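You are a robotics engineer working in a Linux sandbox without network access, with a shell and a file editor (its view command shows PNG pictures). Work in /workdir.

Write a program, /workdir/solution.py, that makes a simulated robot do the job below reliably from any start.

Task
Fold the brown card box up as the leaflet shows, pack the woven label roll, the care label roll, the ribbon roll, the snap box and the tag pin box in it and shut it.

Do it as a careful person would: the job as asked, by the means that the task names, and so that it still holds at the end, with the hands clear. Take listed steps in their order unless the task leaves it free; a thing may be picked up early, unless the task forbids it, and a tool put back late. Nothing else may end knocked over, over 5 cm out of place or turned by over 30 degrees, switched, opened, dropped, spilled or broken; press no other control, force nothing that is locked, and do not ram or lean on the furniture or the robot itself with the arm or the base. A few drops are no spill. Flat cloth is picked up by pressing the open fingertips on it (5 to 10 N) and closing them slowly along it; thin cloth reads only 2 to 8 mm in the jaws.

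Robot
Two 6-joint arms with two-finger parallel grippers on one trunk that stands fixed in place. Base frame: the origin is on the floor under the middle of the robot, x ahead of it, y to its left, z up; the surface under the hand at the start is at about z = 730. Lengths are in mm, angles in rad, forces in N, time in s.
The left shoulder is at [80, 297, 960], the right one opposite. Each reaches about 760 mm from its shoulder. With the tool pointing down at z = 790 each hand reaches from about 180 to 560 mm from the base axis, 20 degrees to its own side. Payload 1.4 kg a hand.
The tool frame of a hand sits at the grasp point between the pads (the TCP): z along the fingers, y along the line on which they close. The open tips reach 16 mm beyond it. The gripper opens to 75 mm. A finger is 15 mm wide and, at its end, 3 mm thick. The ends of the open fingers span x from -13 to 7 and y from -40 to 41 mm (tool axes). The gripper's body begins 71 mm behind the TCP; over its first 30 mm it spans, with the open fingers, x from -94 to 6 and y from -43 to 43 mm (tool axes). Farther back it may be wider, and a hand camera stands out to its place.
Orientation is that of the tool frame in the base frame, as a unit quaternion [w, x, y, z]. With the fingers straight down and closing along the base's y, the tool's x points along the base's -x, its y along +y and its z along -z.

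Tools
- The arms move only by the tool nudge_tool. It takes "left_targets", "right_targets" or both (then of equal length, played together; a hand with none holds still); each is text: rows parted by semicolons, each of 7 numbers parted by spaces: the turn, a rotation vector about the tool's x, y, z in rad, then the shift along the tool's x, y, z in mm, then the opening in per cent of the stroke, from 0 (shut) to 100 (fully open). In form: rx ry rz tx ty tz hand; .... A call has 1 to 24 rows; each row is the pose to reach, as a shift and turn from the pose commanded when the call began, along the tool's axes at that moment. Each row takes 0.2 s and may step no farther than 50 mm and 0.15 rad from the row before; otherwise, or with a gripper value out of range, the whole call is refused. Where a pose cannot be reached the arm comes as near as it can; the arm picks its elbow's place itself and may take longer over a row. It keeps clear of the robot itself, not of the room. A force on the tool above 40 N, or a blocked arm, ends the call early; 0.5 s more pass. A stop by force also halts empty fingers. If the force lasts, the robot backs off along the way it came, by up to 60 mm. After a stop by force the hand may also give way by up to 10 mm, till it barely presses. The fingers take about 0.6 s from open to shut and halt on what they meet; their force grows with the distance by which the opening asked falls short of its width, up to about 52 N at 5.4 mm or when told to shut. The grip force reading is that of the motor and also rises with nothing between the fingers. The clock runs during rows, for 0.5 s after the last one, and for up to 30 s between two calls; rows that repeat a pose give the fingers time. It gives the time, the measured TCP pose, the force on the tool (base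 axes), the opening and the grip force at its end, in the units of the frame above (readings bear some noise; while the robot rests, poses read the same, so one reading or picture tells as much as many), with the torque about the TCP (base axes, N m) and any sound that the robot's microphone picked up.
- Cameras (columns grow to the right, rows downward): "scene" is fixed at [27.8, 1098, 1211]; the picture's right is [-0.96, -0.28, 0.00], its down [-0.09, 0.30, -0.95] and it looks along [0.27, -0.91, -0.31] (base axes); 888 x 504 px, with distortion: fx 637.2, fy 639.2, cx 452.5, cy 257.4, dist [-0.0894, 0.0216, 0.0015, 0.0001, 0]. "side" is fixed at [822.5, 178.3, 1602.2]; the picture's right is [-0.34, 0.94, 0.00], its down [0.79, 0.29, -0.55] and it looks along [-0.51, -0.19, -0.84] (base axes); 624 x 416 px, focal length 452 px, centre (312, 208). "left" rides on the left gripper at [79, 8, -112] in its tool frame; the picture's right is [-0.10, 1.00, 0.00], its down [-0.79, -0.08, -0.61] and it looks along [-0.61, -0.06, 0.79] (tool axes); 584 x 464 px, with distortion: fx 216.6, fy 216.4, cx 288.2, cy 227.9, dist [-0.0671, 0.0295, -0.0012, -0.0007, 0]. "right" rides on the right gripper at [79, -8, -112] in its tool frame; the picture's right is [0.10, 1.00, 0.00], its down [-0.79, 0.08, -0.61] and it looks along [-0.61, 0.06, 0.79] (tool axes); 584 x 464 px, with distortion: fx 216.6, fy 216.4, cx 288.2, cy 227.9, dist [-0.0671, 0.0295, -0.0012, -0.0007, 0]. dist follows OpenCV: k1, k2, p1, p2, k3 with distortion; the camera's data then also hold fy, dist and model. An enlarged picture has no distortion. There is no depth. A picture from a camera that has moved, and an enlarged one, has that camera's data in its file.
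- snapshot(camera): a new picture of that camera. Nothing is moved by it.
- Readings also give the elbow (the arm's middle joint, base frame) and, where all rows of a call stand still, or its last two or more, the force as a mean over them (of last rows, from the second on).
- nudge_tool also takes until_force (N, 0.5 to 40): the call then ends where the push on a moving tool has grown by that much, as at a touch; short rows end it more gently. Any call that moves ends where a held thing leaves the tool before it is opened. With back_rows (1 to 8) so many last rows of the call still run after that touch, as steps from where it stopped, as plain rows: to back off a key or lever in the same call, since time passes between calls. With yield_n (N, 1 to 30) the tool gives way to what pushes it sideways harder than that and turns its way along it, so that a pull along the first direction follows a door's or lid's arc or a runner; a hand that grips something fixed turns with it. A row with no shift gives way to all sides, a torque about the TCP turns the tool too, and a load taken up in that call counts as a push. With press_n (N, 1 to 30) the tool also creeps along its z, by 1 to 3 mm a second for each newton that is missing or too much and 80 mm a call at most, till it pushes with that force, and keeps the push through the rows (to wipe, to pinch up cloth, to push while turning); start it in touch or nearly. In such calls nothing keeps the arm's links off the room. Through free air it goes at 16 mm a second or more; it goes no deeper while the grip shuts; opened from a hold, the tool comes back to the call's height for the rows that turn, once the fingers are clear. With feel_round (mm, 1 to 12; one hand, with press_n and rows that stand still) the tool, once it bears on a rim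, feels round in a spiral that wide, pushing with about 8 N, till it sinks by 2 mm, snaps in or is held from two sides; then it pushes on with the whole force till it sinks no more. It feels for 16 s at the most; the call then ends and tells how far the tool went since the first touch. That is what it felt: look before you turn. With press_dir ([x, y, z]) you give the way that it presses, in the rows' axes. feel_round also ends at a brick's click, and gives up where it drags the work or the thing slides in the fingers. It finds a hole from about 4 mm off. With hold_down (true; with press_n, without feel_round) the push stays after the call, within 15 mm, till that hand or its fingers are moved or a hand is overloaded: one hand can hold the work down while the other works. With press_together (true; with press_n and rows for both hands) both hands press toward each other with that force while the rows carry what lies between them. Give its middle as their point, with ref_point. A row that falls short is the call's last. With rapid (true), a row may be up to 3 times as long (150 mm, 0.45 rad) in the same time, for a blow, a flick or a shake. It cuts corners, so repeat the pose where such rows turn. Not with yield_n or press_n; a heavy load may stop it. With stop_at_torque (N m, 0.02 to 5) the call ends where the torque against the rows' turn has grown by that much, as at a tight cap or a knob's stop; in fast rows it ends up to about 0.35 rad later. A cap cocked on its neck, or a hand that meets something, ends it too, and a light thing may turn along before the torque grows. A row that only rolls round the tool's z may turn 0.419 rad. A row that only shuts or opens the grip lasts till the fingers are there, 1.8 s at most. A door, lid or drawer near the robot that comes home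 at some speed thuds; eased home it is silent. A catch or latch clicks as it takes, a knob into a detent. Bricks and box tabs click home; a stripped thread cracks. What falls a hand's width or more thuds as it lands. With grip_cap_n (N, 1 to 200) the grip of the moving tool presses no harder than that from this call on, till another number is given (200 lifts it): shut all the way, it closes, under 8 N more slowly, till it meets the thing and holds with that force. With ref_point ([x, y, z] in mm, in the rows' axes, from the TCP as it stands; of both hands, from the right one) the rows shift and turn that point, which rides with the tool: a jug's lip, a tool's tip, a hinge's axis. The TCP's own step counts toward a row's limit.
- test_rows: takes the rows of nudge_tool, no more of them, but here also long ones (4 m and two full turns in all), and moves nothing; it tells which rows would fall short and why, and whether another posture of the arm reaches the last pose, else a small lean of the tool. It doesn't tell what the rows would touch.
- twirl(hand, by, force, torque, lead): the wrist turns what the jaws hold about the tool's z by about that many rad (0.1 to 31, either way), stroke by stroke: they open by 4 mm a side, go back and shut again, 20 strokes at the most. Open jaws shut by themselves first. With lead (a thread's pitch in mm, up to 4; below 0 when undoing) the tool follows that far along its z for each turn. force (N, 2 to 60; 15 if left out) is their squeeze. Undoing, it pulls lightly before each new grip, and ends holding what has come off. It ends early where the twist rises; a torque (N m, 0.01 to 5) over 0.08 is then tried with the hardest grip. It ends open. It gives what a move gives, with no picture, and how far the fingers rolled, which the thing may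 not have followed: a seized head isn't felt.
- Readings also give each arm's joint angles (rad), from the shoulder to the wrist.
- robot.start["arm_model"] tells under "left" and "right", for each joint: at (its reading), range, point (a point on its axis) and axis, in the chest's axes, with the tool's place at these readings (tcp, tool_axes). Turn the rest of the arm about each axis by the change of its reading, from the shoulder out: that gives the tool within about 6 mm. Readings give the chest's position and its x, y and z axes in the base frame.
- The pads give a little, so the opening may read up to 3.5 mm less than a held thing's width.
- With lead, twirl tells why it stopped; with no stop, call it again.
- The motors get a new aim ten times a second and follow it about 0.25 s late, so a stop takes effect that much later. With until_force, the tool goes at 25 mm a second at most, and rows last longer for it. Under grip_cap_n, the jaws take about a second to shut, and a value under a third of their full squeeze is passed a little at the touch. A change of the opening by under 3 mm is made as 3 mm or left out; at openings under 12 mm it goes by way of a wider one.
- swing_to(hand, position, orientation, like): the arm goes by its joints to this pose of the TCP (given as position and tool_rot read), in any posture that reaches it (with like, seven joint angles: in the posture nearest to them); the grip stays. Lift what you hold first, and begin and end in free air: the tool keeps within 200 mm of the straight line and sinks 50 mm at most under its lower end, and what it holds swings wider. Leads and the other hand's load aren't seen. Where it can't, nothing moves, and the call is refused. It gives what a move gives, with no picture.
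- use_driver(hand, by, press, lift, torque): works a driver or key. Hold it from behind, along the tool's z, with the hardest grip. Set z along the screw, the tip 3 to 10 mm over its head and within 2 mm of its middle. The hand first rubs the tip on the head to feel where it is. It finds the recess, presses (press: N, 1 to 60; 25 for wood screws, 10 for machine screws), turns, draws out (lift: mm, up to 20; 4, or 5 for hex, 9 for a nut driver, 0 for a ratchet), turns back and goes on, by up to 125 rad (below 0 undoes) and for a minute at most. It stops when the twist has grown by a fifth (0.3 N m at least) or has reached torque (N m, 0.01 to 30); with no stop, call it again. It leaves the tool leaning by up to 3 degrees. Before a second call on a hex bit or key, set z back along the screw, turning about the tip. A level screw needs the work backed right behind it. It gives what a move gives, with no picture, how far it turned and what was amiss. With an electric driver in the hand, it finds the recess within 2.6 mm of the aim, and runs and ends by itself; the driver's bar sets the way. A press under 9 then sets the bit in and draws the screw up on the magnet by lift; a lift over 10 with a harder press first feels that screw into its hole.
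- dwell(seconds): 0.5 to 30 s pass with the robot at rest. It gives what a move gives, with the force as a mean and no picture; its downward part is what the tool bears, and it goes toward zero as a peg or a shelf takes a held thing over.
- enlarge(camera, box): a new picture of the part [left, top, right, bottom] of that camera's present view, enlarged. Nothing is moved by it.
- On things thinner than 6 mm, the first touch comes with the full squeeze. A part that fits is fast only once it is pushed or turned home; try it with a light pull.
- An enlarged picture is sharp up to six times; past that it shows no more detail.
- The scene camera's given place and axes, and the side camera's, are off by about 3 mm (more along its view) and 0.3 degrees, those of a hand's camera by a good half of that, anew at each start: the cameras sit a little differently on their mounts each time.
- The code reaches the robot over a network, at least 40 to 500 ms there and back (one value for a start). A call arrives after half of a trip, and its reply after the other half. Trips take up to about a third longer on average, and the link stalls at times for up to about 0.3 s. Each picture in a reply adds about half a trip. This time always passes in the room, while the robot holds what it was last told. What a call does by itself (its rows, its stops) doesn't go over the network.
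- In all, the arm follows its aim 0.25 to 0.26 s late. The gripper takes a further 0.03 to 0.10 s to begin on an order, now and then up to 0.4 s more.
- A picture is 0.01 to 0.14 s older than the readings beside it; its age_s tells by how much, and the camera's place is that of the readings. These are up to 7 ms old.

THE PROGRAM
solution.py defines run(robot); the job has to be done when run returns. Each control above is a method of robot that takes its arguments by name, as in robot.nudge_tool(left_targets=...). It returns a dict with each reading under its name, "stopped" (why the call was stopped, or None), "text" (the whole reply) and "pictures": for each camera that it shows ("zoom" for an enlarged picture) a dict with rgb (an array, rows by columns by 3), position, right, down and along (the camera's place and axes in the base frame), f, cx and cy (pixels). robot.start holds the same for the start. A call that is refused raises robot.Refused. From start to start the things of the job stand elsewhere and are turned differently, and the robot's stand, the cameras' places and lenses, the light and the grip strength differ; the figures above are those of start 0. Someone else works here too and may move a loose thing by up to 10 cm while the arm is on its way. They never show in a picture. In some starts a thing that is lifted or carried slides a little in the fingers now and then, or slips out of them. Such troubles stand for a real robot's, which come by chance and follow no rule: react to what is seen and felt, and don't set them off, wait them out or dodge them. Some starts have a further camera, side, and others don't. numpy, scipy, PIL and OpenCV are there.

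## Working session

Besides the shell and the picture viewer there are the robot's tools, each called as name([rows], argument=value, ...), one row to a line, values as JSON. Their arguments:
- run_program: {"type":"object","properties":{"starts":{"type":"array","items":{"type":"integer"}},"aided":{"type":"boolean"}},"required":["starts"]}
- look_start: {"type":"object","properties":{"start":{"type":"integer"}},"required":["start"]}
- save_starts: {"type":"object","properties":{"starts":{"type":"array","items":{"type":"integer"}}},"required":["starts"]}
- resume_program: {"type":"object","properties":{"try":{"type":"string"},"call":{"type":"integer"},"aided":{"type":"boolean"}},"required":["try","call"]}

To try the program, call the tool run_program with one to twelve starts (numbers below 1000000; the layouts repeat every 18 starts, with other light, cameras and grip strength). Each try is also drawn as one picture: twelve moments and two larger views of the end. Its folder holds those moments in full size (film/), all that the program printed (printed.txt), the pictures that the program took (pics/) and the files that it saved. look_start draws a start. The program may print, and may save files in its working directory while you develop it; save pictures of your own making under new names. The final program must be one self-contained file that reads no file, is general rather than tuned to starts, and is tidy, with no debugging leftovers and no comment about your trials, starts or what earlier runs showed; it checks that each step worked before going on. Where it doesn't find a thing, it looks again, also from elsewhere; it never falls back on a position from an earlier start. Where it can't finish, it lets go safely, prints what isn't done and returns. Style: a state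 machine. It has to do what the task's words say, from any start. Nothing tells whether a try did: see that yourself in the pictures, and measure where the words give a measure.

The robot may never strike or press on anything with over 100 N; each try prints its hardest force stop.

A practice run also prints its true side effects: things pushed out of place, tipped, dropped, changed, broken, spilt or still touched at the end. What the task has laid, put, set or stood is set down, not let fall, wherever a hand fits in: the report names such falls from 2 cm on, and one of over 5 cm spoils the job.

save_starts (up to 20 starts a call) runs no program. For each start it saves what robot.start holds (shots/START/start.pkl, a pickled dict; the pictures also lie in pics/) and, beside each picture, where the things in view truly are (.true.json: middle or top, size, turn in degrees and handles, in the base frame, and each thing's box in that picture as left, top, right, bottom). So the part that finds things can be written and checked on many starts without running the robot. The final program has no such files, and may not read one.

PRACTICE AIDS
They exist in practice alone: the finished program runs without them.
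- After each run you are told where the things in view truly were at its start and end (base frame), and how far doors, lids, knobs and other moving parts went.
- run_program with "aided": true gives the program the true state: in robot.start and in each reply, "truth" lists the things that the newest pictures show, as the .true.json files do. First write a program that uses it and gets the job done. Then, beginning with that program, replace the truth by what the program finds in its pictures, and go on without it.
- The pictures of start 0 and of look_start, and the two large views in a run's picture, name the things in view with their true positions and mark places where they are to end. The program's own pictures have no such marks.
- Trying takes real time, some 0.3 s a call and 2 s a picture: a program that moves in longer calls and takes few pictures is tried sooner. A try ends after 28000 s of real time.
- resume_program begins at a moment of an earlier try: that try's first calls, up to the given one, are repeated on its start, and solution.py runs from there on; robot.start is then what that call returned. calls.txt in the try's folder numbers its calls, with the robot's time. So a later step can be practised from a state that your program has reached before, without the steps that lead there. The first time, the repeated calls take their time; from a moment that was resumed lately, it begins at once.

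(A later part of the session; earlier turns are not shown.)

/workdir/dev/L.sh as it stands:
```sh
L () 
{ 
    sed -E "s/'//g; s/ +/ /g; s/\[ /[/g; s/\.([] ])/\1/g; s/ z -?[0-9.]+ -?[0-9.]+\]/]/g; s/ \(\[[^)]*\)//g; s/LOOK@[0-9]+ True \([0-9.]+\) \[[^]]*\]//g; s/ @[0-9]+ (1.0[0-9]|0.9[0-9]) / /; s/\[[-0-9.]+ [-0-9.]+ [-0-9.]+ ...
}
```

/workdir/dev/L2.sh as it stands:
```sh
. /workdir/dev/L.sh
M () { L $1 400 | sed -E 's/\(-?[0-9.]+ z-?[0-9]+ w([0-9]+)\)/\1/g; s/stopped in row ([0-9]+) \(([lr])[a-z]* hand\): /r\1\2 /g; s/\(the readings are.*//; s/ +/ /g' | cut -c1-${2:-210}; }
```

run_program(starts=[23,28,29,31,32,33], aided=true)

```text
start 23: the program ran to its end; ended at 1181 s after 682 calls; force stops 0; side effects: none; picture: runs/109_start23/film.png
truly, at the start (base frame, mm): brown card box middle [327.0, 156.0, 731.0], turned 165.0 degrees; woven label roll middle [448.0, -174.0, 739.0], turned -93.0 degrees; brown card box inside top [327.0, 154.0, 733.0], turned 165.0 degrees; care label roll middle [504.0, -13.0, 740.0], turned 75.0 degrees; ribbon roll middle [549.0, 76.0, 738.0], turned 100.0 degrees; snap box middle [524.0, 168.0, 740.0], turned 53.0 degrees; tag pin box middle [537.0, 279.0, 740.0], turned 174.0 degrees; brown card box left lid wing middle [387.0, -42.0, 731.0], turned to 0.0 degrees (shut 90.0, open 0.0); brown card box lid flap middle [263.0, -89.0, 731.0], turned to 0.0 degrees (shut 90.0, open 0.0); brown card box lid middle [283.0, -12.0, 731.0], turned to -0.0 degrees (shut 90.0, open 0.0); brown card box left back ear middle [420.0, 40.0, 731.0], turned to 0.0 degrees (shut 90.0, open 0.0); brown card box back wall middle [304.0, 69.0, 731.0], turned to -0.0 degrees (shut 90.0, open 0.0); brown card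 box right lid wing middle [177.0, 13.0, 731.0], turned to 0.0 degrees (shut 90.0, open 0.0); brown card box front wall middle [350.0, 242.0, 731.0], turned to -0.0 degrees (shut 90.0, open 0.0); brown card box wall top middle [356.0, 267.0, 731.0], turned to -0.0 degrees (shut 90.0, open 0.0); brown card box right front ear middle [235.0, 275.0, 731.0], turned to -0.0 degrees (shut 90.0, open 0.0)
truly, at the end (base frame, mm): brown card box middle [391.0, 25.0, 731.0], turned -176.0 degrees; woven label roll middle [337.0, -7.0, 742.0], turned -59.0 degrees; brown card box inside top [391.0, 23.0, 733.0], turned -176.0 degrees; care label roll middle [391.0, -5.0, 743.0], turned -176.0 degrees; ribbon roll middle [448.0, 2.0, 741.0], turned 43.0 degrees; snap box middle [349.0, 42.0, 743.0], turned -176.0 degrees; tag pin box middle [426.0, 57.0, 743.0], turned 4.0 degrees; small square tray middle [270.0, 510.0, 741.0], turned -90.0 degrees; brown card box wall top middle [386.0, 88.0, 777.0], turned to 87.0 degrees (shut 90.0, open 0.0); brown card box right front ear middle [318.0, 83.0, 754.0], turned to 89.6 degrees (shut 90.0, open 0.0); brown card box front wall middle [386.0, 91.0, 754.0], turned to 89.4 degrees (shut 90.0, open 0.0); brown card box inner wall middle [386.0, 84.0, 755.0], turned to 92.4 degrees (shut 90.0, open 0.0); brown card box lid flap middle [387.0, 80.0, 752.0], turned to 83.6 degrees (shut 90.0, open 0.0); folded yellow t-shirt middle [475.0, 550.0, 761.0], turned -89.0 degrees; brown card box right back ear middle [325.0, -44.0, 754.0], turned to 89.4 degrees (shut 90.0, open 0.0); brown card box left front ear middle [454.0, 93.0, 754.0], turned to 89.6 degrees (shut 90.0, open 0.0)
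truly, parts that move: brown card box left lid wing turns from 90 (shut) to 0 (open) degrees: 0 at the start, 0 to 172 on the way, 97.9 at the end; brown card box lid flap turns from 90 (shut) to 0 (open) degrees: 0 at the start, 0 to 106.4 on the way, 83.6 at the end; brown card box lid turns from 90 (shut) to 0 (open) degrees: -0 at the start, -4.7 to 95.6 on the way, 95.6 at the end; brown card box left back ear turns from 90 (shut) to 0 (open) degrees: 0 at the start, -8.6 to 158.7 on the way, 89.5 at the end; brown card box back wall turns from 90 (shut) to 0 (open) degrees: -0 at the start, -1.5 to 90.6 on the way, 87.4 at the end; brown card box right lid wing turns from 90 (shut) to 0 (open) degrees: 0 at the start, 0 to 172 on the way, 90 at the end; brown card box front wall turns from 90 (shut) to 0 (open) degrees: -0 at the start, -0.2 to 91.1 on the way, 89.4 at the end; brown card box wall top turns from 90 (shut) to 0 (open) degrees: -0 at the start, -0.2 to 97.7 on the way, 87 at the end

start 28: the program ran to its end; ended at 1288 s after 756 calls; force stops 0; side effects: none; picture: runs/109_start28/film.png
truly, at the start (base frame, mm): brown card box middle [418.0, -44.0, 731.0], turned 176.0 degrees; woven label roll middle [628.0, -319.0, 739.0], turned -4.0 degrees; brown card box inside top [418.0, -46.0, 733.0], turned 176.0 degrees; care label roll middle [598.0, -217.0, 740.0], turned 139.0 degrees; ribbon roll middle [644.0, 24.0, 738.0], turned -57.0 degrees; snap box middle [565.0, 168.0, 740.0], turned 119.0 degrees; tag pin box middle [660.0, 167.0, 740.0], turned 49.0 degrees; spare label bundle middle [385.0, 472.0, 742.0], turned -84.0 degrees; small square tray middle [420.0, 360.0, 741.0], turned -90.0 degrees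; thread reel middle [465.0, 470.0, 757.0], turned 90.0 degrees; brown card box lid flap middle [399.0, -296.0, 731.0], turned to 0.0 degrees (shut 90.0, open 0.0); brown card box right lid wing middle [296.0, -212.0, 731.0], turned to 0.0 degrees (shut 90.0, open 0.0); brown card box lid middle [405.0, -217.0, 731.0], turned to -0.0 degrees (shut 90.0, open 0.0); brown card box right back ear middle [293.0, -124.0, 731.0], turned to 0.0 degrees (shut 90.0, open 0.0); brown card box left lid wing middle [513.0, -228.0, 731.0], turned to 0.0 degrees (shut 90.0, open 0.0); folded yellow t-shirt middle [625.0, 400.0, 761.0], turned -89.0 degrees
truly, at the end (base frame, mm): brown card box middle [396.0, 30.0, 731.0], turned -176.0 degrees; woven label roll middle [392.0, -2.0, 742.0], turned 16.0 degrees; brown card box inside top [396.0, 28.0, 733.0], turned -176.0 degrees; care label roll middle [338.0, 0.0, 743.0], turned 143.0 degrees; ribbon roll middle [451.0, 13.0, 741.0], turned -54.0 degrees; snap box middle [354.0, 58.0, 743.0], turned 3.0 degrees; tag pin box middle [428.0, 62.0, 743.0], turned 4.0 degrees; small square tray middle [420.0, 360.0, 741.0], turned -90.0 degrees; spare label bundle middle [385.0, 472.0, 742.0], turned -84.0 degrees; thread reel middle [465.0, 470.0, 757.0], turned 90.0 degrees; brown card box wall top middle [392.0, 94.0, 777.0], turned to 85.1 degrees (shut 90.0, open 0.0); brown card box right front ear middle [324.0, 89.0, 754.0], turned to 89.6 degrees (shut 90.0, open 0.0); brown card box front wall middle [392.0, 97.0, 754.0], turned to 89.4 degrees (shut 90.0, open 0.0); brown card box inner wall middle [392.0, 90.0, 755.0], turned to 94.0 degrees (shut 90.0, open 0.0); brown card box lid flap middle [393.0, 85.0, 752.0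], turned to 84.0 degrees (shut 90.0, open 0.0); brown card box left front ear middle [460.0, 98.0, 754.0], turned to 89.6 degrees (shut 90.0, open 0.0)
truly, parts that move: brown card box lid flap turns from 90 (shut) to 0 (open) degrees: 0 at the start, 0 to 116 on the way, 84 at the end; brown card box right lid wing turns from 90 (shut) to 0 (open) degrees: 0 at the start, 0 to 172 on the way, 89.8 at the end; brown card box lid turns from 90 (shut) to 0 (open) degrees: -0 at the start, -2.2 to 95.6 on the way, 95.6 at the end; brown card box right back ear turns from 90 (shut) to 0 (open) degrees: 0 at the start, -26.8 to 171.6 on the way, 90.2 at the end; brown card box left lid wing turns from 90 (shut) to 0 (open) degrees: 0 at the start, 0 to 172 on the way, 93.9 at the end; brown card box wall top turns from 90 (shut) to 0 (open) degrees: -0 at the start, -0.7 to 98.7 on the way, 85.1 at the end; brown card box inner wall turns from 90 (shut) to 0 (open) degrees: 0 at the start, -0.8 to 111.4 on the way, 94 at the end; brown card box back wall turns from 90 (shut) to 0 (open) degrees: -0 at the start, -13.1 to 90.6 on the way, 87.5 at the end

start 29: the program ran to its end; ended at 1415 s after 823 calls; force stops 2, the hardest at 40 N; side effects: none; picture: runs/109_start29/film.png
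truly, at the start (base frame, mm): brown card box middle [371.0, 11.0, 731.0], turned -30.0 degrees; woven label roll middle [589.0, -211.0, 739.0], turned 108.0 degrees; brown card box inside top [372.0, 13.0, 733.0], turned -30.0 degrees; care label roll middle [623.0, -112.0, 740.0], turned -11.0 degrees; ribbon roll middle [588.0, 33.0, 738.0], turned -110.0 degrees; snap box middle [656.0, 255.0, 740.0], turned 94.0 degrees; tag pin box middle [681.0, 131.0, 740.0], turned -29.0 degrees; brown card box inner wall middle [301.0, -110.0, 731.0], turned to 0.0 degrees (shut 90.0, open 0.0); brown card box wall top middle [314.0, -88.0, 731.0], turned to -0.0 degrees (shut 90.0, open 0.0); brown card box front wall middle [327.0, -66.0, 731.0], turned to -0.0 degrees (shut 90.0, open 0.0); brown card box right front ear middle [429.0, -128.0, 731.0], turned to -0.0 degrees (shut 90.0, open 0.0); brown card box left back ear middle [312.0, 148.0, 731.0], turned to 0.0 degrees (shut 90.0, open 0.0); brown card box left front ear middle [222.0, -9.0, 731.0], turned to -0.0 degrees (shut 90.0, open 0.0); brown card box left side middle [268.0, 71.0, 731.0], turned to 0.0 degrees (shut 90.0, open 0.0); brown card box left lid wing middle [365.0, 218.0, 731.0], turned to 0.0 degrees (shut 90.0, open 0.0); brown card box back wall middle [416.0, 89.0, 731.0], turned to -0.0 degrees (shut 90.0, open 0.0)
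truly, at the end (base frame, mm): brown card box middle [387.0, -38.0, 731.0], turned -7.0 degrees; woven label roll middle [389.0, -10.0, 742.0], turned 133.0 degrees; brown card box inside top [388.0, -36.0, 733.0], turned -7.0 degrees; care label roll middle [443.0, -20.0, 743.0], turned -1.0 degrees; ribbon roll middle [334.0, -8.0, 741.0], turned -175.0 degrees; snap box middle [344.0, -60.0, 743.0], turned -2.0 degrees; tag pin box middle [418.0, -66.0, 743.0], turned 174.0 degrees; small square tray middle [320.0, 410.0, 741.0], turned -90.0 degrees; thread reel middle [365.0, 520.0, 757.0], turned 90.0 degrees; spare label bundle middle [285.0, 522.0, 742.0], turned -84.0 degrees; brown card box wall top middle [380.0, -101.0, 777.0], turned to 80.0 degrees (shut 90.0, open 0.0); brown card box left front ear middle [312.0, -93.0, 754.0], turned to 89.6 degrees (shut 90.0, open 0.0); brown card box front wall middle [379.0, -104.0, 754.0], turned to 89.5 degrees (shut 90.0, open 0.0); brown card box inner wall middle [380.0, -97.0, 756.0], turned to 99.0 degrees (shut 90.0, open 0.0); brown card box lid flap middle [381.0, -93.0, 752.0], turned to 83.9 degrees (shut 90.0, open 0.0); folded yellow t-shirt middle [525.0, 450.0, 761.0], turned -89.0 degrees
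truly, parts that move: brown card box inner wall turns from 90 (shut) to 0 (open) degrees: 0 at the start, -0.8 to 110.8 on the way, 99 at the end; brown card box wall top turns from 90 (shut) to 0 (open) degrees: -0 at the start, -1.2 to 89.9 on the way, 80 at the end; brown card box front wall turns from 90 (shut) to 0 (open) degrees: -0 at the start, -0.2 to 91.2 on the way, 89.5 at the end; brown card box right front ear turns from 90 (shut) to 0 (open) degrees: -0 at the start, -25.8 to 161.7 on the way, 89.6 at the end; brown card box left back ear turns from 90 (shut) to 0 (open) degrees: 0 at the start, -78.9 to 172 on the way, 89.7 at the end; brown card box left front ear turns from 90 (shut) to 0 (open) degrees: -0 at the start, -78.8 to 171.8 on the way, 89.6 at the end; brown card box left side turns from 90 (shut) to 0 (open) degrees: 0 at the start, 0 to 161.1 on the way, 89.8 at the end; brown card box left lid wing turns from 90 (shut) to 0 (open) degrees: 0 at the start, 0 to 172 on the way, 89.2 at the end

start 31: the program ran to its end; ended at 849 s after 516 calls; force stops 1, the hardest at 40 N; side effects: none; picture: runs/109_start31/film.png
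truly, at the start (base frame, mm): brown card box middle [278.0, -134.0, 731.0], turned -155.0 degrees; woven label roll middle [571.0, -136.0, 739.0], turned 99.0 degrees; brown card box inside top [279.0, -135.0, 733.0], turned -155.0 degrees; care label roll middle [538.0, -352.0, 740.0], turned -56.0 degrees; ribbon roll middle [423.0, 27.0, 738.0], turned -85.0 degrees; snap box middle [470.0, -67.0, 740.0], turned -7.0 degrees; tag pin box middle [499.0, 50.0, 740.0], turned 158.0 degrees; brown card box left front ear middle [347.0, 0.0, 731.0], turned to -0.0 degrees (shut 90.0, open 0.0); brown card box back wall middle [316.0, -215.0, 731.0], turned to -0.0 degrees (shut 90.0, open 0.0); brown card box lid middle [352.0, -291.0, 731.0], turned to -0.0 degrees (shut 90.0, open 0.0); brown card box inner wall middle [218.0, -6.0, 731.0], turned to 0.0 degrees (shut 90.0, open 0.0); brown card box wall top middle [229.0, -29.0, 731.0], turned to -0.0 degrees (shut 90.0, open 0.0); brown card box left back ear middle [423.0, -163.0, 731.0], turned to 0.0 degrees (shut 90.0, open 0.0); brown card box front wall middle [240.0, -53.0, 731.0], turned to -0.0 degrees (shut 90.0, open 0.0); brown card box right back ear middle [208.0, -264.0, 731.0], turned to 0.0 degrees (shut 90.0, open 0.0); brown card box left lid wing middle [451.0, -247.0, 731.0], turned to 0.0 degrees (shut 90.0, open 0.0)
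truly, at the end (base frame, mm): brown card box middle [391.0, 14.0, 731.0], turned -178.0 degrees; woven label roll middle [547.0, -264.0, 739.0], turned 98.0 degrees; brown card box inside top [391.0, 12.0, 733.0], turned -178.0 degrees; care label roll middle [538.0, -352.0, 740.0], turned -56.0 degrees; ribbon roll middle [593.0, -80.0, 738.0], turned -115.0 degrees; snap box middle [591.0, 134.0, 740.0], turned 91.0 degrees; tag pin box middle [599.0, -150.0, 740.0], turned 88.0 degrees; small square tray middle [270.0, 360.0, 741.0], turned -90.0 degrees; thread reel middle [315.0, 470.0, 757.0], turned 90.0 degrees; spare label bundle middle [235.0, 472.0, 742.0], turned -84.0 degrees; brown card box lid flap middle [400.0, -239.0, 732.0], turned to 0.2 degrees (shut 90.0, open 0.0); folded yellow t-shirt middle [475.0, 400.0, 761.0], turned -89.0 degrees; brown card box right lid wing middle [289.0, -166.0, 732.0], turned to 0.3 degrees (shut 90.0, open 0.0); folded yellow t-shirt middle [485.0, 404.0, 740.0], turned -91.0 degrees; brown card box lid middle [397.0, -160.0, 732.0], turned to -0.4 degrees (shut 90.0, open 0.0); brown card box wall top middle [387.0, 108.0, 771.0], turned to 42.8 degrees (shut 90.0, open 0.0)
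truly, parts that move: brown card box left front ear turns from 90 (shut) to 0 (open) degrees: -0 at the start, -25.6 to 151.2 on the way, 82.5 at the end; brown card box back wall turns from 90 (shut) to 0 (open) degrees: -0 at the start, -1.2 to 7 on the way, 0.3 at the end; brown card box lid turns from 90 (shut) to 0 (open) degrees: -0 at the start, -0.5 to 1.1 on the way, -0.4 at the end; brown card box inner wall turns from 90 (shut) to 0 (open) degrees: 0 at the start, 0 to 116.1 on the way, 68.1 at the end; brown card box wall top turns from 90 (shut) to 0 (open) degrees: -0 at the start, -0.1 to 86 on the way, 42.8 at the end; brown card box left back ear turns from 90 (shut) to 0 (open) degrees: 0 at the start, -10.7 to 164.3 on the way, 91.7 at the end; brown card box front wall turns from 90 (shut) to 0 (open) degrees: -0 at the start, -0.3 to 91.4 on the way, 52.1 at the end; brown card box right back ear turns from 90 (shut) to 0 (open) degrees: 0 at the start, -78.5 to 172 on the way, 94.7 at the end

start 32: the program ran to its end; ended at 796 s after 441 calls; force stops 2, the hardest at 40 N; side effects: none; picture: runs/109_start32/film.png
truly, at the start (base frame, mm): brown card box middle [438.0, 232.0, 731.0], turned 145.0 degrees; woven label roll middle [521.0, -42.0, 739.0], turned 133.0 degrees; brown card box inside top [437.0, 230.0, 733.0], turned 145.0 degrees; care label roll middle [673.0, -36.0, 740.0], turned 174.0 degrees; ribbon roll middle [642.0, 33.0, 738.0], turned -100.0 degrees; snap box middle [622.0, 107.0, 740.0], turned -33.0 degrees; tag pin box middle [628.0, 394.0, 740.0], turned -8.0 degrees; brown card box lid flap middle [292.0, 25.0, 731.0], turned to 0.0 degrees (shut 90.0, open 0.0); brown card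 box lid middle [338.0, 90.0, 731.0], turned to -0.0 degrees (shut 90.0, open 0.0); brown card box left lid wing middle [425.0, 25.0, 731.0], turned to 0.0 degrees (shut 90.0, open 0.0); brown card box right lid wing middle [247.0, 151.0, 731.0], turned to 0.0 degrees (shut 90.0, open 0.0); spare label bundle middle [335.0, 622.0, 742.0], turned -84.0 degrees; small square tray middle [370.0, 510.0, 741.0], turned -90.0 degrees; brown card box back wall middle [386.0, 159.0, 731.0], turned to -0.0 degrees (shut 90.0, open 0.0); brown card box left back ear middle [484.0, 91.0, 731.0], turned to 0.0 degrees (shut 90.0, open 0.0); thread reel middle [415.0, 620.0, 757.0], turned 90.0 degrees
truly, at the end (base frame, mm): brown card box middle [383.0, 16.0, 731.0], turned -179.0 degrees; woven label roll middle [580.0, -233.0, 739.0], turned 99.0 degrees; brown card box inside top [383.0, 15.0, 733.0], turned -179.0 degrees; care label roll middle [673.0, -36.0, 740.0], turned 174.0 degrees; ribbon roll middle [642.0, 33.0, 738.0], turned -100.0 degrees; snap box middle [622.0, 107.0, 740.0], turned -33.0 degrees; tag pin box middle [628.0, 394.0, 740.0], turned -8.0 degrees; brown card box lid flap middle [390.0, -237.0, 732.0], turned to 0.2 degrees (shut 90.0, open 0.0); brown card box right lid wing middle [279.0, -162.0, 732.0], turned to 0.4 degrees (shut 90.0, open 0.0); small square tray middle [370.0, 510.0, 741.0], turned -90.0 degrees; brown card box wall top middle [381.0, 110.0, 771.0], turned to 44.8 degrees (shut 90.0, open 0.0); brown card box lid middle [388.0, -157.0, 732.0], turned to -0.7 degrees (shut 90.0, open 0.0); brown card box inner wall middle [381.0, 88.0, 780.0], turned to 67.1 degrees (shut 90.0, open 0.0); brown card box right front ear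 middle [312.0, 79.0, 757.0], turned to 87.3 degrees (shut 90.0, open 0.0); brown card box front wall middle [381.0, 97.0, 749.0], turned to 52.2 degrees (shut 90.0, open 0.0); brown card box right back ear middle [312.0, -49.0, 756.0], turned to 89.8 degrees (shut 90.0, open 0.0)
truly, parts that move: brown card box lid flap turns from 90 (shut) to 0 (open) degrees: 0 at the start, 0 to 0.3 on the way, 0.2 at the end; brown card box lid turns from 90 (shut) to 0 (open) degrees: -0 at the start, -0.7 to 2.7 on the way, -0.7 at the end; brown card box left lid wing turns from 90 (shut) to 0 (open) degrees: 0 at the start, 0 to 0.4 on the way, 0.4 at the end; brown card box right lid wing turns from 90 (shut) to 0 (open) degrees: 0 at the start, 0 to 0.5 on the way, 0.4 at the end; brown card box back wall turns from 90 (shut) to 0 (open) degrees: -0 at the start, -1.8 to 6.9 on the way, 0.5 at the end; brown card box left back ear turns from 90 (shut) to 0 (open) degrees: 0 at the start, -28.4 to 164.9 on the way, 92.5 at the end; brown card box front wall turns from 90 (shut) to 0 (open) degrees: -0 at the start, -0.2 to 91.4 on the way, 52.2 at the end; brown card box wall top turns from 90 (shut) to 0 (open) degrees: -0 at the start, -0.4 to 84.6 on the way, 44.8 at the end

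start 33: the program ran to its end; ended at 1005 s after 487 calls; force stops 2, the hardest at 40 N; side effects: none; picture: runs/109_start33/film.png
truly, at the start (base frame, mm): brown card box middle [483.0, 128.0, 731.0], turned 164.0 degrees; woven label roll middle [568.0, -239.0, 739.0], turned 81.0 degrees; brown card box inside top [482.0, 126.0, 733.0], turned 164.0 degrees; care label roll middle [622.0, -60.0, 740.0], turned 75.0 degrees; ribbon roll middle [673.0, 123.0, 738.0], turned 0.0 degrees; snap box middle [687.0, 231.0, 740.0], turned 176.0 degrees; tag pin box middle [679.0, 311.0, 740.0], turned 26.0 degrees; brown card box right side middle [368.0, 161.0, 731.0], turned to 0.0 degrees (shut 90.0, open 0.0); brown card box right back ear middle [344.0, 76.0, 731.0], turned to 0.0 degrees (shut 90.0, open 0.0); brown card box right front ear middle [394.0, 249.0, 731.0], turned to -0.0 degrees (shut 90.0, open 0.0); brown card box right lid wing middle [329.0, -11.0, 731.0], turned to 0.0 degrees (shut 90.0, open 0.0); brown card box lid flap middle [412.0, -115.0, 731.0], turned to 0.0 degrees (shut 90.0, open 0.0); brown card box back wall middle [458.0, 42.0, 731.0], turned to -0.0 degrees (shut 90.0, open 0.0); brown card box lid middle [434.0, -39.0, 731.0], turned to -0.0 degrees (shut 90.0, open 0.0); brown card box front wall middle [508.0, 213.0, 731.0], turned to -0.0 degrees (shut 90.0, open 0.0); brown card box wall top middle [515.0, 238.0, 731.0], turned to -0.0 degrees (shut 90.0, open 0.0)
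truly, at the end (base frame, mm): brown card box middle [381.0, 24.0, 731.0], turned -177.0 degrees; woven label roll middle [505.0, -312.0, 739.0], turned 172.0 degrees; brown card box inside top [381.0, 22.0, 733.0], turned -177.0 degrees; care label roll middle [597.0, -324.0, 740.0], turned 45.0 degrees; ribbon roll middle [673.0, 123.0, 738.0], turned 0.0 degrees; snap box middle [687.0, 231.0, 740.0], turned 176.0 degrees; tag pin box middle [679.0, 311.0, 740.0], turned 26.0 degrees; brown card box lid flap middle [392.0, -228.0, 732.0], turned to 0.2 degrees (shut 90.0, open 0.0); brown card box right lid wing middle [280.0, -156.0, 732.0], turned to 0.3 degrees (shut 90.0, open 0.0); small square tray middle [420.0, 460.0, 741.0], turned -90.0 degrees; brown card box wall top middle [377.0, 119.0, 771.0], turned to 34.7 degrees (shut 90.0, open 0.0); brown card box inner wall middle [378.0, 98.0, 782.0], turned to 72.0 degrees (shut 90.0, open 0.0); brown card box lid middle [389.0, -149.0, 732.0], turned to -0.8 degrees (shut 90.0, open 0.0); brown card box right front ear middle [309.0, 85.0, 756.0], turned to 89.0 degrees (shut 90.0, open 0.0); brown card box front wall middle [378.0, 105.0, 749.0], turned to 52.0 degrees (shut 90.0, open 0.0); spare label bundle middle [385.0, 572.0, 742.0], turned -84.0 degrees
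truly, parts that move: brown card box right side turns from 90 (shut) to 0 (open) degrees: 0 at the start, 0 to 149 on the way, 85 at the end; brown card box right back ear turns from 90 (shut) to 0 (open) degrees: 0 at the start, -27.3 to 172 on the way, 95.4 at the end; brown card box right front ear turns from 90 (shut) to 0 (open) degrees: -0 at the start, -27.1 to 161.8 on the way, 89 at the end; brown card box right lid wing turns from 90 (shut) to 0 (open) degrees: 0 at the start, 0 to 0.4 on the way, 0.3 at the end; brown card box lid flap turns from 90 (shut) to 0 (open) degrees: 0 at the start, 0 to 0.3 on the way, 0.2 at the end; brown card box back wall turns from 90 (shut) to 0 (open) degrees: -0 at the start, -1.3 to 6.6 on the way, 0.6 at the end; brown card box lid turns from 90 (shut) to 0 (open) degrees: -0 at the start, -0.9 to 1.1 on the way, -0.8 at the end; brown card box front wall turns from 90 (shut) to 0 (open) degrees: -0 at the start, -0.3 to 91.8 on the way, 52 at the end
```

```bash
cd /workdir; . dev/L2.sh; for s in 31 32 33; do echo == $s; M runs/109_start$s 230 | grep -v -E "^(> (pick_up|set_down|search)|(\[[0-9]+\])?hold)" | sed -E 's/ITEM@.*//' | awk '/lift_front False/{p=1} p'; done
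```

```text
== 31
> lift_front False L s14 (0,0,1,0) R s25 gap33 
> lift_front True L s15 (0,0,1,0) R s21 gap31 374,11,-176 front=45/46 top=2/1 inner=2/1
[342]> roll_front L s5 (0,0,1,0) R s17 gap28 STOP@350 r4l the held t STOP@353 r3l the held t STOP@355 r2l the held t STOP@357 r3l the held t STOP@358 r1l the held t STOP@359 r1l the held t STOP@360 r1l the held t STOP
[376]> roll_front L s25 (0,0,1,0) R s17 gap28 STOP@384 r2l the held t STOP@388 r3l the held t STOP@389 r1l the held t STOP@390 r1l the held t 377,11,-177 lfe=82/90 front=89/90 top=65/72 inner=89/106
[404]> roll_front L s25 (15,0,1,0) R s17 gap26 378,8,-178 lfe=82/82 front=49/52 top=52/43 inner=57/66
[424]> roll_front L s25 (-15,0,1,0) R s17 gap32 379,8,-178 [-8.7 -5.6 -1 ] front=49/52 top=52/43 inner=58/67
[446]> roll_front L s25 (-15,0,1,0) R s17 gap32 STOP@454 r2l the held t STOP@464 r1r the force
front: stopped: r1r the force on the tool passed its limit at 40 N 
> withdraw @473 0.82 380,9,-178 ls=84/88 front=83/90 top=45/71 inner=115/107
[473]> roll_front L s25 (15,0,1,0) R s17 gap26 380,10,-178 ls=84 front=89/90 top=64/71 inner=90/108
[493]> roll_front L s25 (15,0,1,0) R s16 gap26 381,10,-179 front=52/52 top=25/43 inner=85/68
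[513]Not done: could not lock the front wall (state front) The box is not shut Still to pack: woven label roll, care label roll, ribbon roll, snap box, tag pin box.
== 32
> lift_front False L s25 (0,0,1,0) R s24 gap34
> lift_front True L s25 (0,0,1,0) R s24 gap37 373,11,184 front=45/47 top=3/1 inner=2/1
[274]> roll_front L s25 (0,0,1,0) R s18 gap31 STOP@285 r3l the held t STOP@293 r6l the held t 374,9,184 front=50/52 top=54/45 inner=54/63
[301]> roll_front L s25 (0,0,1,0) R s18 gap31 STOP@312 r3l the held t @326 0.82 379,11,183 front=89/90 top=65/73 inner=120/106
[326]> roll_front L s25 (-15,0,1,0) R s17 gap40 @346 0.83 380,12,182 front=89/90 top=34/75 inner=31/104
[346]> roll_front L s25 (0,0,1,0) R s18 gap32 @366 0.83 381,12,182 front=89/90 top=71/74 inner=100/105
[366]> roll_front L s25 (0,0,1,0) R s17 gap32 STOP@375 r3l the held t @380 heard: click, click STOP@382 r2r the force
front: stopped: r2r the force on the tool passed its limit at 40 N 
> withdraw @391 0.84 384,12,182 front=89/90 top=37/75 inner=115/104
[391]> roll_front L s25 (0,0,1,0) R s17 gap32 STOP@400 r3l the held t STOP@401 r1l the held t STOP@406 r2r the force
front: stopped: r2r the force on the tool passed its limit at 40 N 
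> withdraw @415 0.85 385,13,181 front=89/90 top=36/71 inner=116/107
[415]> roll_front L s25 (-15,0,1,0) R s17 gap41
> seat_front L s25 (0,0,1) LOOK@432 True (0.333,0.622) [1.5 14 0 ]
front: the box has moved
> withdraw @438 0.69 380,12,182 ls=90 rfe=90/87 front=33/52 top=88/45 inner=91/67
[438]Not done: could not lock the front wall (state front) The box is not shut Still to pack: woven label roll, care label roll, ribbon roll, snap box, tag pin box.
== 33
> lift_front False L s25 (0,0,1,0) R s25 gap47
> lift_front True L s25 (0,0,1,0) R s19 gap34 374,13,184 front=0/0 top=-0/1 inner=-0/-1
[304]> lift_front False L s25 (0,0,1,0) R s25 gap76 
> lift_front True L s25 (0,0,1,0) R s20 gap34 374,13,184 front=46/46 top=5/8 inner=5/1
[328]> roll_front L s25 (0,0,1,0) R s15 gap25 STOP@339 r2l the held t STOP@341 r3l the held t STOP@348 r2r the force
front: stopped: r2r the force on the tool passed its limit at 40 N 
> withdraw 377,14,183 front=49/52 top=50/34 inner=56/71
[357]> roll_front L s25 (0,0,1,0) R s15 gap25 STOP@367 r2l the held t STOP@375 r2r the force
front: stopped: r2r the force on the tool passed its limit at 40 N 
> withdraw 379,17,182 front=50/52 top=49/34 inner=57/72
[384]> roll_front L s25 (0,0,1,0) R s14 gap25 STOP@395 r3l the held t 380,17,182 front=49/52 top=54/35 inner=53/72
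[409]> roll_front L s25 (0,0,1,0) R s14 gap25 STOP@416 r3l the held t 380,18,182 front=49/52 top=51/35 inner=56/72
[434]> roll_front L s25 (0,0,1,0) R s14 gap25 STOP@445 r3l the held t 381,18,182 [-0.2 -6.3 -1 ] front=49/52 top=51/35 inner=57/72
[459]> roll_front L s25 (0,0,1,0) R s14 gap25 STOP@468 r3l the held t STOP@471 r3l the held t 381,18,182 front=49/52 top=53/35 inner=54/72
[485]Not done: could not lock the front wall (state front) The box is not shut Still to pack: woven label roll, care label roll, ribbon roll, snap box, tag pin box.
```

```bash
cd /workdir; python3 build.py dev resume=/workdir/runs/109_start33/s0384.pkl calls=385 trace=front,top,inner low=75 cam=scene hands=1 split=4
```

```text
3409 lines; long: [1087, 1215, 2692, 2991]
```

resume_program(try="109_start33", call=384, aided=true)

```text
start 33: the program ran to its end; ended at 844 s after 35 calls; force stops 2, the hardest at 40 N; side effects: none; picture: runs/110_start33/film.png
truly, at the start (base frame, mm): brown card box middle [483.0, 128.0, 731.0], turned 164.0 degrees; woven label roll middle [568.0, -239.0, 739.0], turned 81.0 degrees; brown card box inside top [482.0, 126.0, 733.0], turned 164.0 degrees; care label roll middle [622.0, -60.0, 740.0], turned 75.0 degrees; ribbon roll middle [673.0, 123.0, 738.0], turned 0.0 degrees; snap box middle [687.0, 231.0, 740.0], turned 176.0 degrees; tag pin box middle [679.0, 311.0, 740.0], turned 26.0 degrees; brown card box right side middle [368.0, 161.0, 731.0], turned to 0.0 degrees (shut 90.0, open 0.0); brown card box right back ear middle [344.0, 76.0, 731.0], turned to 0.0 degrees (shut 90.0, open 0.0); brown card box right front ear middle [394.0, 249.0, 731.0], turned to -0.0 degrees (shut 90.0, open 0.0);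 brown card box right lid wing middle [329.0, -11.0, 731.0], turned to 0.0 degrees (shut 90.0, open 0.0); brown card box lid flap middle [412.0, -115.0, 731.0], turned to 0.0 degrees (shut 90.0, open 0.0); brown card box back wall middle [458.0, 42.0, 731.0], turned to -0.0 degrees (shut 90.0, open 0.0); brown card box lid middle [434.0, -39.0, 731.0], turned to -0.0 degrees (shut 90.0, open 0.0); brown card box front wall middle [508.0, 213.0, 731.0], turned to -0.0 degrees (shut 90.0, open 0.0); brown card box wall top middle [515.0, 238.0, 731.0], turned to -0.0 degrees (shut 90.0, open 0.0)
truly, at the end (base frame, mm): brown card box middle [380.0, 24.0, 731.0], turned -177.0 degrees; woven label roll middle [505.0, -312.0, 739.0], turned 172.0 degrees; brown card box inside top [380.0, 22.0, 733.0], turned -177.0 degrees; care label roll middle [597.0, -324.0, 740.0], turned 45.0 degrees; ribbon roll middle [673.0, 123.0, 738.0], turned 0.0 degrees; snap box middle [687.0, 231.0, 740.0], turned 176.0 degrees; tag pin box middle [679.0, 311.0, 740.0], turned 26.0 degrees; brown card box wall top middle [375.0, 118.0, 771.0], turned to 34.7 degrees (shut 90.0, open 0.0); brown card box inner wall middle [376.0, 98.0, 782.0], turned to 71.6 degrees (shut 90.0, open 0.0); brown card box right back ear middle [310.0, -40.0, 756.0], turned to 95.5 degrees (shut 90.0, open 0.0); brown card box left back ear middle [457.0, -35.0, 756.0], turned to 89.8 degrees (shut 90.0, open 0.0); brown card box back wall middle [385.0, -65.0, 732.0], turned to 0.6 degrees (shut 90.0, open 0.0); brown card box front wall middle [376.0, 105.0, 749.0], turned to 52.0 degrees (shut 90.0, open 0.0); brown card box right side middle [282.0, 19.0, 754.0], turned to 85.0 degrees (shut 90.0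, open 0.0); brown card box right front ear middle [307.0, 84.0, 756.0], turned to 88.9 degrees (shut 90.0, open 0.0); brown card box left front ear middle [447.0, 94.0, 757.0], turned to 83.4 degrees (shut 90.0, open 0.0)
truly, parts that move: brown card box right side turns from 90 (shut) to 0 (open) degrees: 0 at the start, 0 to 149 on the way, 85 at the end; brown card box right back ear turns from 90 (shut) to 0 (open) degrees: 0 at the start, -27.3 to 172 on the way, 95.5 at the end; brown card box right front ear turns from 90 (shut) to 0 (open) degrees: -0 at the start, -27.1 to 161.8 on the way, 88.9 at the end; brown card box right lid wing turns from 90 (shut) to 0 (open) degrees: 0 at the start, 0 to 0.4 on the way, 0.4 at the end; brown card box lid flap turns from 90 (shut) to 0 (open) degrees: 0 at the start, 0 to 0.3 on the way, 0.3 at the end; brown card box back wall turns from 90 (shut) to 0 (open) degrees: -0 at the start, -1.3 to 6.6 on the way, 0.6 at the end; brown card box lid turns from 90 (shut) to 0 (open) degrees: -0 at the start, -0.1 to 1.1 on the way, -0.1 at the end; brown card box front wall turns from 90 (shut) to 0 (open) degrees: -0 at the start, -0.3 to 91.8 on the way, 52 at the end
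```

```bash
cd /workdir && cut -c1-150 runs/110_start33/printed.txt | head -50
```

```text
[384]
> roll_front L s25 (-15,0,1,0) R s14 ([378 -28 747 z 0.2 0.5],7.3) gap29 LOOK@387 True (0.925) [ 1.5 -6.1 -0.6]
   388 front=52 top=34 inner=72 | l -16,-129,43 want -15,-129,46 w52 g0 F0,0,0 m-1,1,1
   390 front=91 top=34 inner=72 | l -16,-45,47 want -15,-46,46 w52 g1 F-0,4,0 m4,-6,1
   392 front=91 top=37 inner=94 | l -15,-49,26 want -15,-50,28 w37 g2 F0,3,-4 m3,-5,5
   394 front=90 top=43 inner=102 | l -16,-55,24 want -15,-53,23 w31 g2 F0,0,-4 m3,-3,6
   396 front=90 top=51 inner=108 | l -16,-61,16 want -15,-56,20 w25 g2 F0,0,-4 m-1,1,4
   398 front=91 top=52 inner=113 | l -17,-63,14 want -15,-58,17 w20 g2 F0,0,-3 m1,-0,5
   400 front=90 top=55 inner=118 | l -17,-66,13 want -15,-61,15 w15 g1 F0,0,-2 m0,1,3
   402 front=91 top=58 inner=120 | l -17,-67,12 want -15,-63,14 w11 g6 F0,0,-2 m-4,2,1
   404 front=91 top=59 inner=121 | l -17,-67,14 want -15,-64,14 w9 g44 F0,0,-2 m-2,-0,1
   406 front=91 top=60 inner=120 | l -16,-66,11 want -15,-64,15 w12 g51 F0,0,-15 m6,-11,14
   408 front=91 top=61 inner=118 | l -15,-66,12 want -15,-65,15 w14 g51 F0,0,-15 m7,-13,15
   410 front=91 top=63 inner=117 | l -16,-67,12 want -15,-65,16 w17 g51 F0,0,-15 m4,-12,16
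   412 front=91 top=60 inner=119 | l -16,-67,19 want -15,-65,16 w16 g51 F0,0,-4 m1,-8,10
  @419  0.99 380,18,182 [ 0.2 -6.2 -0.9] front=50/52 top=50/35 inner=56/72
[419]
stopped at 419
                                                                                                                                                      
```

```bash
cd /workdir && python3 build.py dev resume=/workdir/runs/109_start33/s0328.pkl calls=329 trace=front,top,inner low=100 cam=scene hands=1 split=3
```

```text
3409 lines; long: [1087, 1215, 2692, 2991]
```

resume_program(try="109_start33", call=328, aided=true)

```text
start 33: the program ran to its end; ended at 745 s after 46 calls; force stops 1, the hardest at 40 N; side effects: none; picture: runs/111_start33/film.png
truly, at the start (base frame, mm): brown card box middle [483.0, 128.0, 731.0], turned 164.0 degrees; woven label roll middle [568.0, -239.0, 739.0], turned 81.0 degrees; brown card box inside top [482.0, 126.0, 733.0], turned 164.0 degrees; care label roll middle [622.0, -60.0, 740.0], turned 75.0 degrees; ribbon roll middle [673.0, 123.0, 738.0], turned 0.0 degrees; snap box middle [687.0, 231.0, 740.0], turned 176.0 degrees; tag pin box middle [679.0, 311.0, 740.0], turned 26.0 degrees; brown card box right side middle [368.0, 161.0, 731.0], turned to 0.0 degrees (shut 90.0, open 0.0); brown card box right back ear middle [344.0, 76.0, 731.0], turned to 0.0 degrees (shut 90.0, open 0.0); brown card box right front ear middle [394.0, 249.0, 731.0], turned to -0.0 degrees (shut 90.0, open 0.0); brown card box right lid wing middle [329.0, -11.0, 731.0], turned to 0.0 degrees (shut 90.0, open 0.0); brown card box lid flap middle [412.0, -115.0, 731.0], turned to 0.0 degrees (shut 90.0, open 0.0); brown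 card box back wall middle [458.0, 42.0, 731.0], turned to -0.0 degrees (shut 90.0, open 0.0); brown card box lid middle [434.0, -39.0, 731.0], turned to -0.0 degrees (shut 90.0, open 0.0); brown card box front wall middle [508.0, 213.0, 731.0], turned to -0.0 degrees (shut 90.0, open 0.0); brown card box wall top middle [515.0, 238.0, 731.0], turned to -0.0 degrees (shut 90.0, open 0.0)
truly, at the end (base frame, mm): brown card box middle [376.0, 23.0, 732.0], turned -175.0 degrees; woven label roll middle [505.0, -312.0, 739.0], turned 172.0 degrees; brown card box inside top [376.0, 22.0, 733.0], turned -175.0 degrees; care label roll middle [597.0, -324.0, 740.0], turned 45.0 degrees; ribbon roll middle [673.0, 123.0, 738.0], turned 0.0 degrees; snap box middle [687.0, 231.0, 740.0], turned 176.0 degrees; tag pin box middle [679.0, 311.0, 740.0], turned 26.0 degrees; brown card box right back ear middle [308.0, -43.0, 756.0], turned to 95.7 degrees (shut 90.0, open 0.0); brown card box wall top middle [368.0, 117.0, 771.0], turned to 37.9 degrees (shut 90.0, open 0.0); brown card box inner wall middle [370.0, 97.0, 782.0], turned to 69.0 degrees (shut 90.0, open 0.0); brown card box left back ear middle [454.0, -34.0, 756.0], turned to 89.9 degrees (shut 90.0, open 0.0); brown card box back wall middle [383.0, -66.0, 731.0], turned to -0.0 degrees (shut 90.0, open 0.0); brown card box right side middle [278.0, 15.0, 754.0], turned to 85.1 degrees (shut 90.0, open 0.0); brown card box front wall middle [370.0, 104.0, 749.0], turned to 52.0 degrees (shut 90.0, open 0.0); brown card box left side middle [474.0, 31.0, 754.0], turned to 84.3 degrees (shut 90.0, open 0.0); brown card box left front ear middle [441.0, 95.0, 757.0], turned to 83.5 degrees (shut 90.0, open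 0.0)
truly, parts that move: brown card box right side turns from 90 (shut) to 0 (open) degrees: 0 at the start, 0 to 149 on the way, 85.1 at the end; brown card box right back ear turns from 90 (shut) to 0 (open) degrees: 0 at the start, -27.3 to 172 on the way, 95.7 at the end; brown card box right front ear turns from 90 (shut) to 0 (open) degrees: -0 at the start, -27.1 to 161.8 on the way, 88.3 at the end; brown card box right lid wing turns from 90 (shut) to 0 (open) degrees: 0 at the start, 0 to 0.4 on the way, 0.4 at the end; brown card box lid flap turns from 90 (shut) to 0 (open) degrees: 0 at the start, 0 to 0.3 on the way, 0.3 at the end; brown card box back wall turns from 90 (shut) to 0 (open) degrees: -0 at the start, -1.3 to 5.7 on the way, -0 at the end; brown card box lid turns from 90 (shut) to 0 (open) degrees: -0 at the start, -0.1 to 1.1 on the way, -0.1 at the end; brown card box front wall turns from 90 (shut) to 0 (open) degrees: -0 at the start, -0.3 to 91.7 on the way, 52 at the end
```

```bash
cd /workdir && cut -c1-150 runs/111_start33/printed.txt | head -50; . dev/L2.sh;  for s in 23 28 29; do echo == $s; M runs/109_start$s 230 | grep -E "_front"; done
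```

```text
[328]
> roll_front L s25 (-15,0,1,0) R s15 ([374 -32 747 z 0.2 0.5],7.3) gap30
   329 front=46 top=8 inner=1 | l -14,-159,79 want -15,-158,82 w52 g0 F0,0,0 m1,0,1
   331 front=46 top=8 inner=1 | l -14,-159,79 want -15,-158,82 w52 g0 F0,0,0 m0,-1,2
   334 front=46 top=8 inner=1 | l -16,-158,35 want -15,-158,37 w52 g0 F0,0,0 m-0,1,1
   336 front=92 top=60 inner=13 | l -16,-53,46 want -15,-51,46 w52 g1 F-0,1,-4 m3,-3,5
   338 front=91 top=50 inner=54 | l -16,-47,43 want -15,-50,28 w38 g0 F0,3,-4 m3,-6,11
   340 front=91 top=68 inner=64 | l -15,-48,29 want -15,-50,28 w39 g2 F0,4,-9 m1,-4,6
   342 front=88 top=71 inner=80 | l -15,-57,8 want -15,-53,23 w32 g1 F0,0,-9 m2,-2,3
   344 front=90 top=70 inner=91 | l -16,-60,5 want -15,-56,20 w25 g2 F0,0,-6 m-2,3,4
   346 front=91 top=70 inner=98 | l -16,-62,5 want -15,-58,17 w20 g4 F0,0,-3 m-2,2,5
STOP@348 stopped in row 3 (left hand): the held t
   349 front=91 top=69 inner=106 | l -16,-65,5 want -15,-61,15 w15 g3 F0,0,-1 m-1,1,1
STOP@351 stopped in row 3 (left hand): the held t
   352 front=90 top=66 inner=112 | l -16,-67,7 want -15,-63,14 w12 g2 F0,0,0 m-2,1,-5
   354 front=90 top=64 inner=116 | l -17,-67,10 want -15,-64,14 w9 g40 F0,0,0 m-3,2,-1
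   356 front=91 top=65 inner=115 | l -15,-65,8 want -15,-64,11 w11 g51 F0,0,-15 m7,-10,15
   358 front=91 top=66 inner=114 | l -15,-66,8 want -15,-65,12 w14 g50 F0,0,-15 m5,-12,15
   360 front=91 top=66 inner=114 | l -15,-66,13 want -15,-65,12 w15 g51 F0,0,-15 m6,-13,16
   362 front=91 top=63 inner=116 | l -15,-66,18 want -15,-65,12 w15 g51 F0,0,-4 m2,-9,9
STOP@364 stopped in row 2 (right hand): the force
front: stopped: stopped in row 2 (right hand): the force on the tool passed its limit at 40 N (the readings are from after the stop); the commanded po
> withdraw
   365 front=90 top=56 inner=117 | l -16,-68,12 want -16,-66,12 w24 g4 F0,0,0 m1,-1,-1
  @374  1.00 377,17,184 [ 0.8 -5.9 -1.2] front=50/52 top=49/38 inner=58/69
[374]
stopped at 374
                                                                                                                                                      
== 23
> lift_front False L s25 (0,0,1,0) R s25 gap35 
> lift_front True L s25 (0,0,1,0) R s20 gap43 374,10,183 front=44/45 top=5/6 inner=5/1
[304]> roll_front L s25 (0,0,1,0) R s12 gap30 STOP@316 r3l the held t @316 heard: click, click
> seat_front L s25 (0,0,1) 376,11,183 ls=90 front=88/89 top=88/88 inner=91/91
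== 28
> lift_front False L s25 (0,0,1,0) R s25 gap36 
> lift_front True L s25 (0,0,1,0) R s18 gap39 373,15,184 front=1/1 top=-0/-0 inner=-0/-0
[297]> lift_front False L s25 (0,0,1,0) R s25 gap38 
> lift_front True L s25 (0,0,1,0) R s18 gap39 374,16,184 front=45/46 top=4/6 inner=4/1
[321]> roll_front L s10 (-15,0,1,0) R s14 gap23 STOP@330 r3l the held t STOP@334 r3l the held t @348 0.89 375,16,184 [-11.1 7.2 1 ] rs=84/89 front=89/90 top=68/78 inner=85/101
[348]> roll_front L s25 (-15,0,1,0) R s14 gap23 @357 heard: click, click
> seat_front L s25 (0,0,1) 377,17,184 front=88/89 top=88/86 inner=91/93
== 29
> lift_front False R s25 (0,0,-1,0) L s24 gap46
> lift_front True R s25 (0,0,-1,0) L s13 gap30 373,-11,-4 rs=85/83 front=0/1 top=-0/-0 inner=-0/-0
[311]> lift_front False R s25 (15,0,-1,0) L s25 gap35 
> lift_front True R s25 (0,0,-1,0) L s14 gap30 375,-8,-3 front=2/3 top=-0/-1 inner=-0/-1
[335]> lift_front False R s25 (0,0,-1,0) L s25 gap46 
> lift_front True R s25 (15,0,-1,0) L s11 gap37 375,-6,-3 front=41/45 top=10/1 inner=-0/1
[359]> roll_front R s25 (0,0,-1,0) L s10 gap24 STOP@367 r3r the held STOP@371 r3r the held STOP@379 r2l the force 
[388]> roll_front R s25 (0,0,-1,0) L s10 gap24 @400 heard: click, click
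> seat_front R s25 (0,0,1) 376,-3,-2 front=89/89 top=88/82 inner=91/97
```

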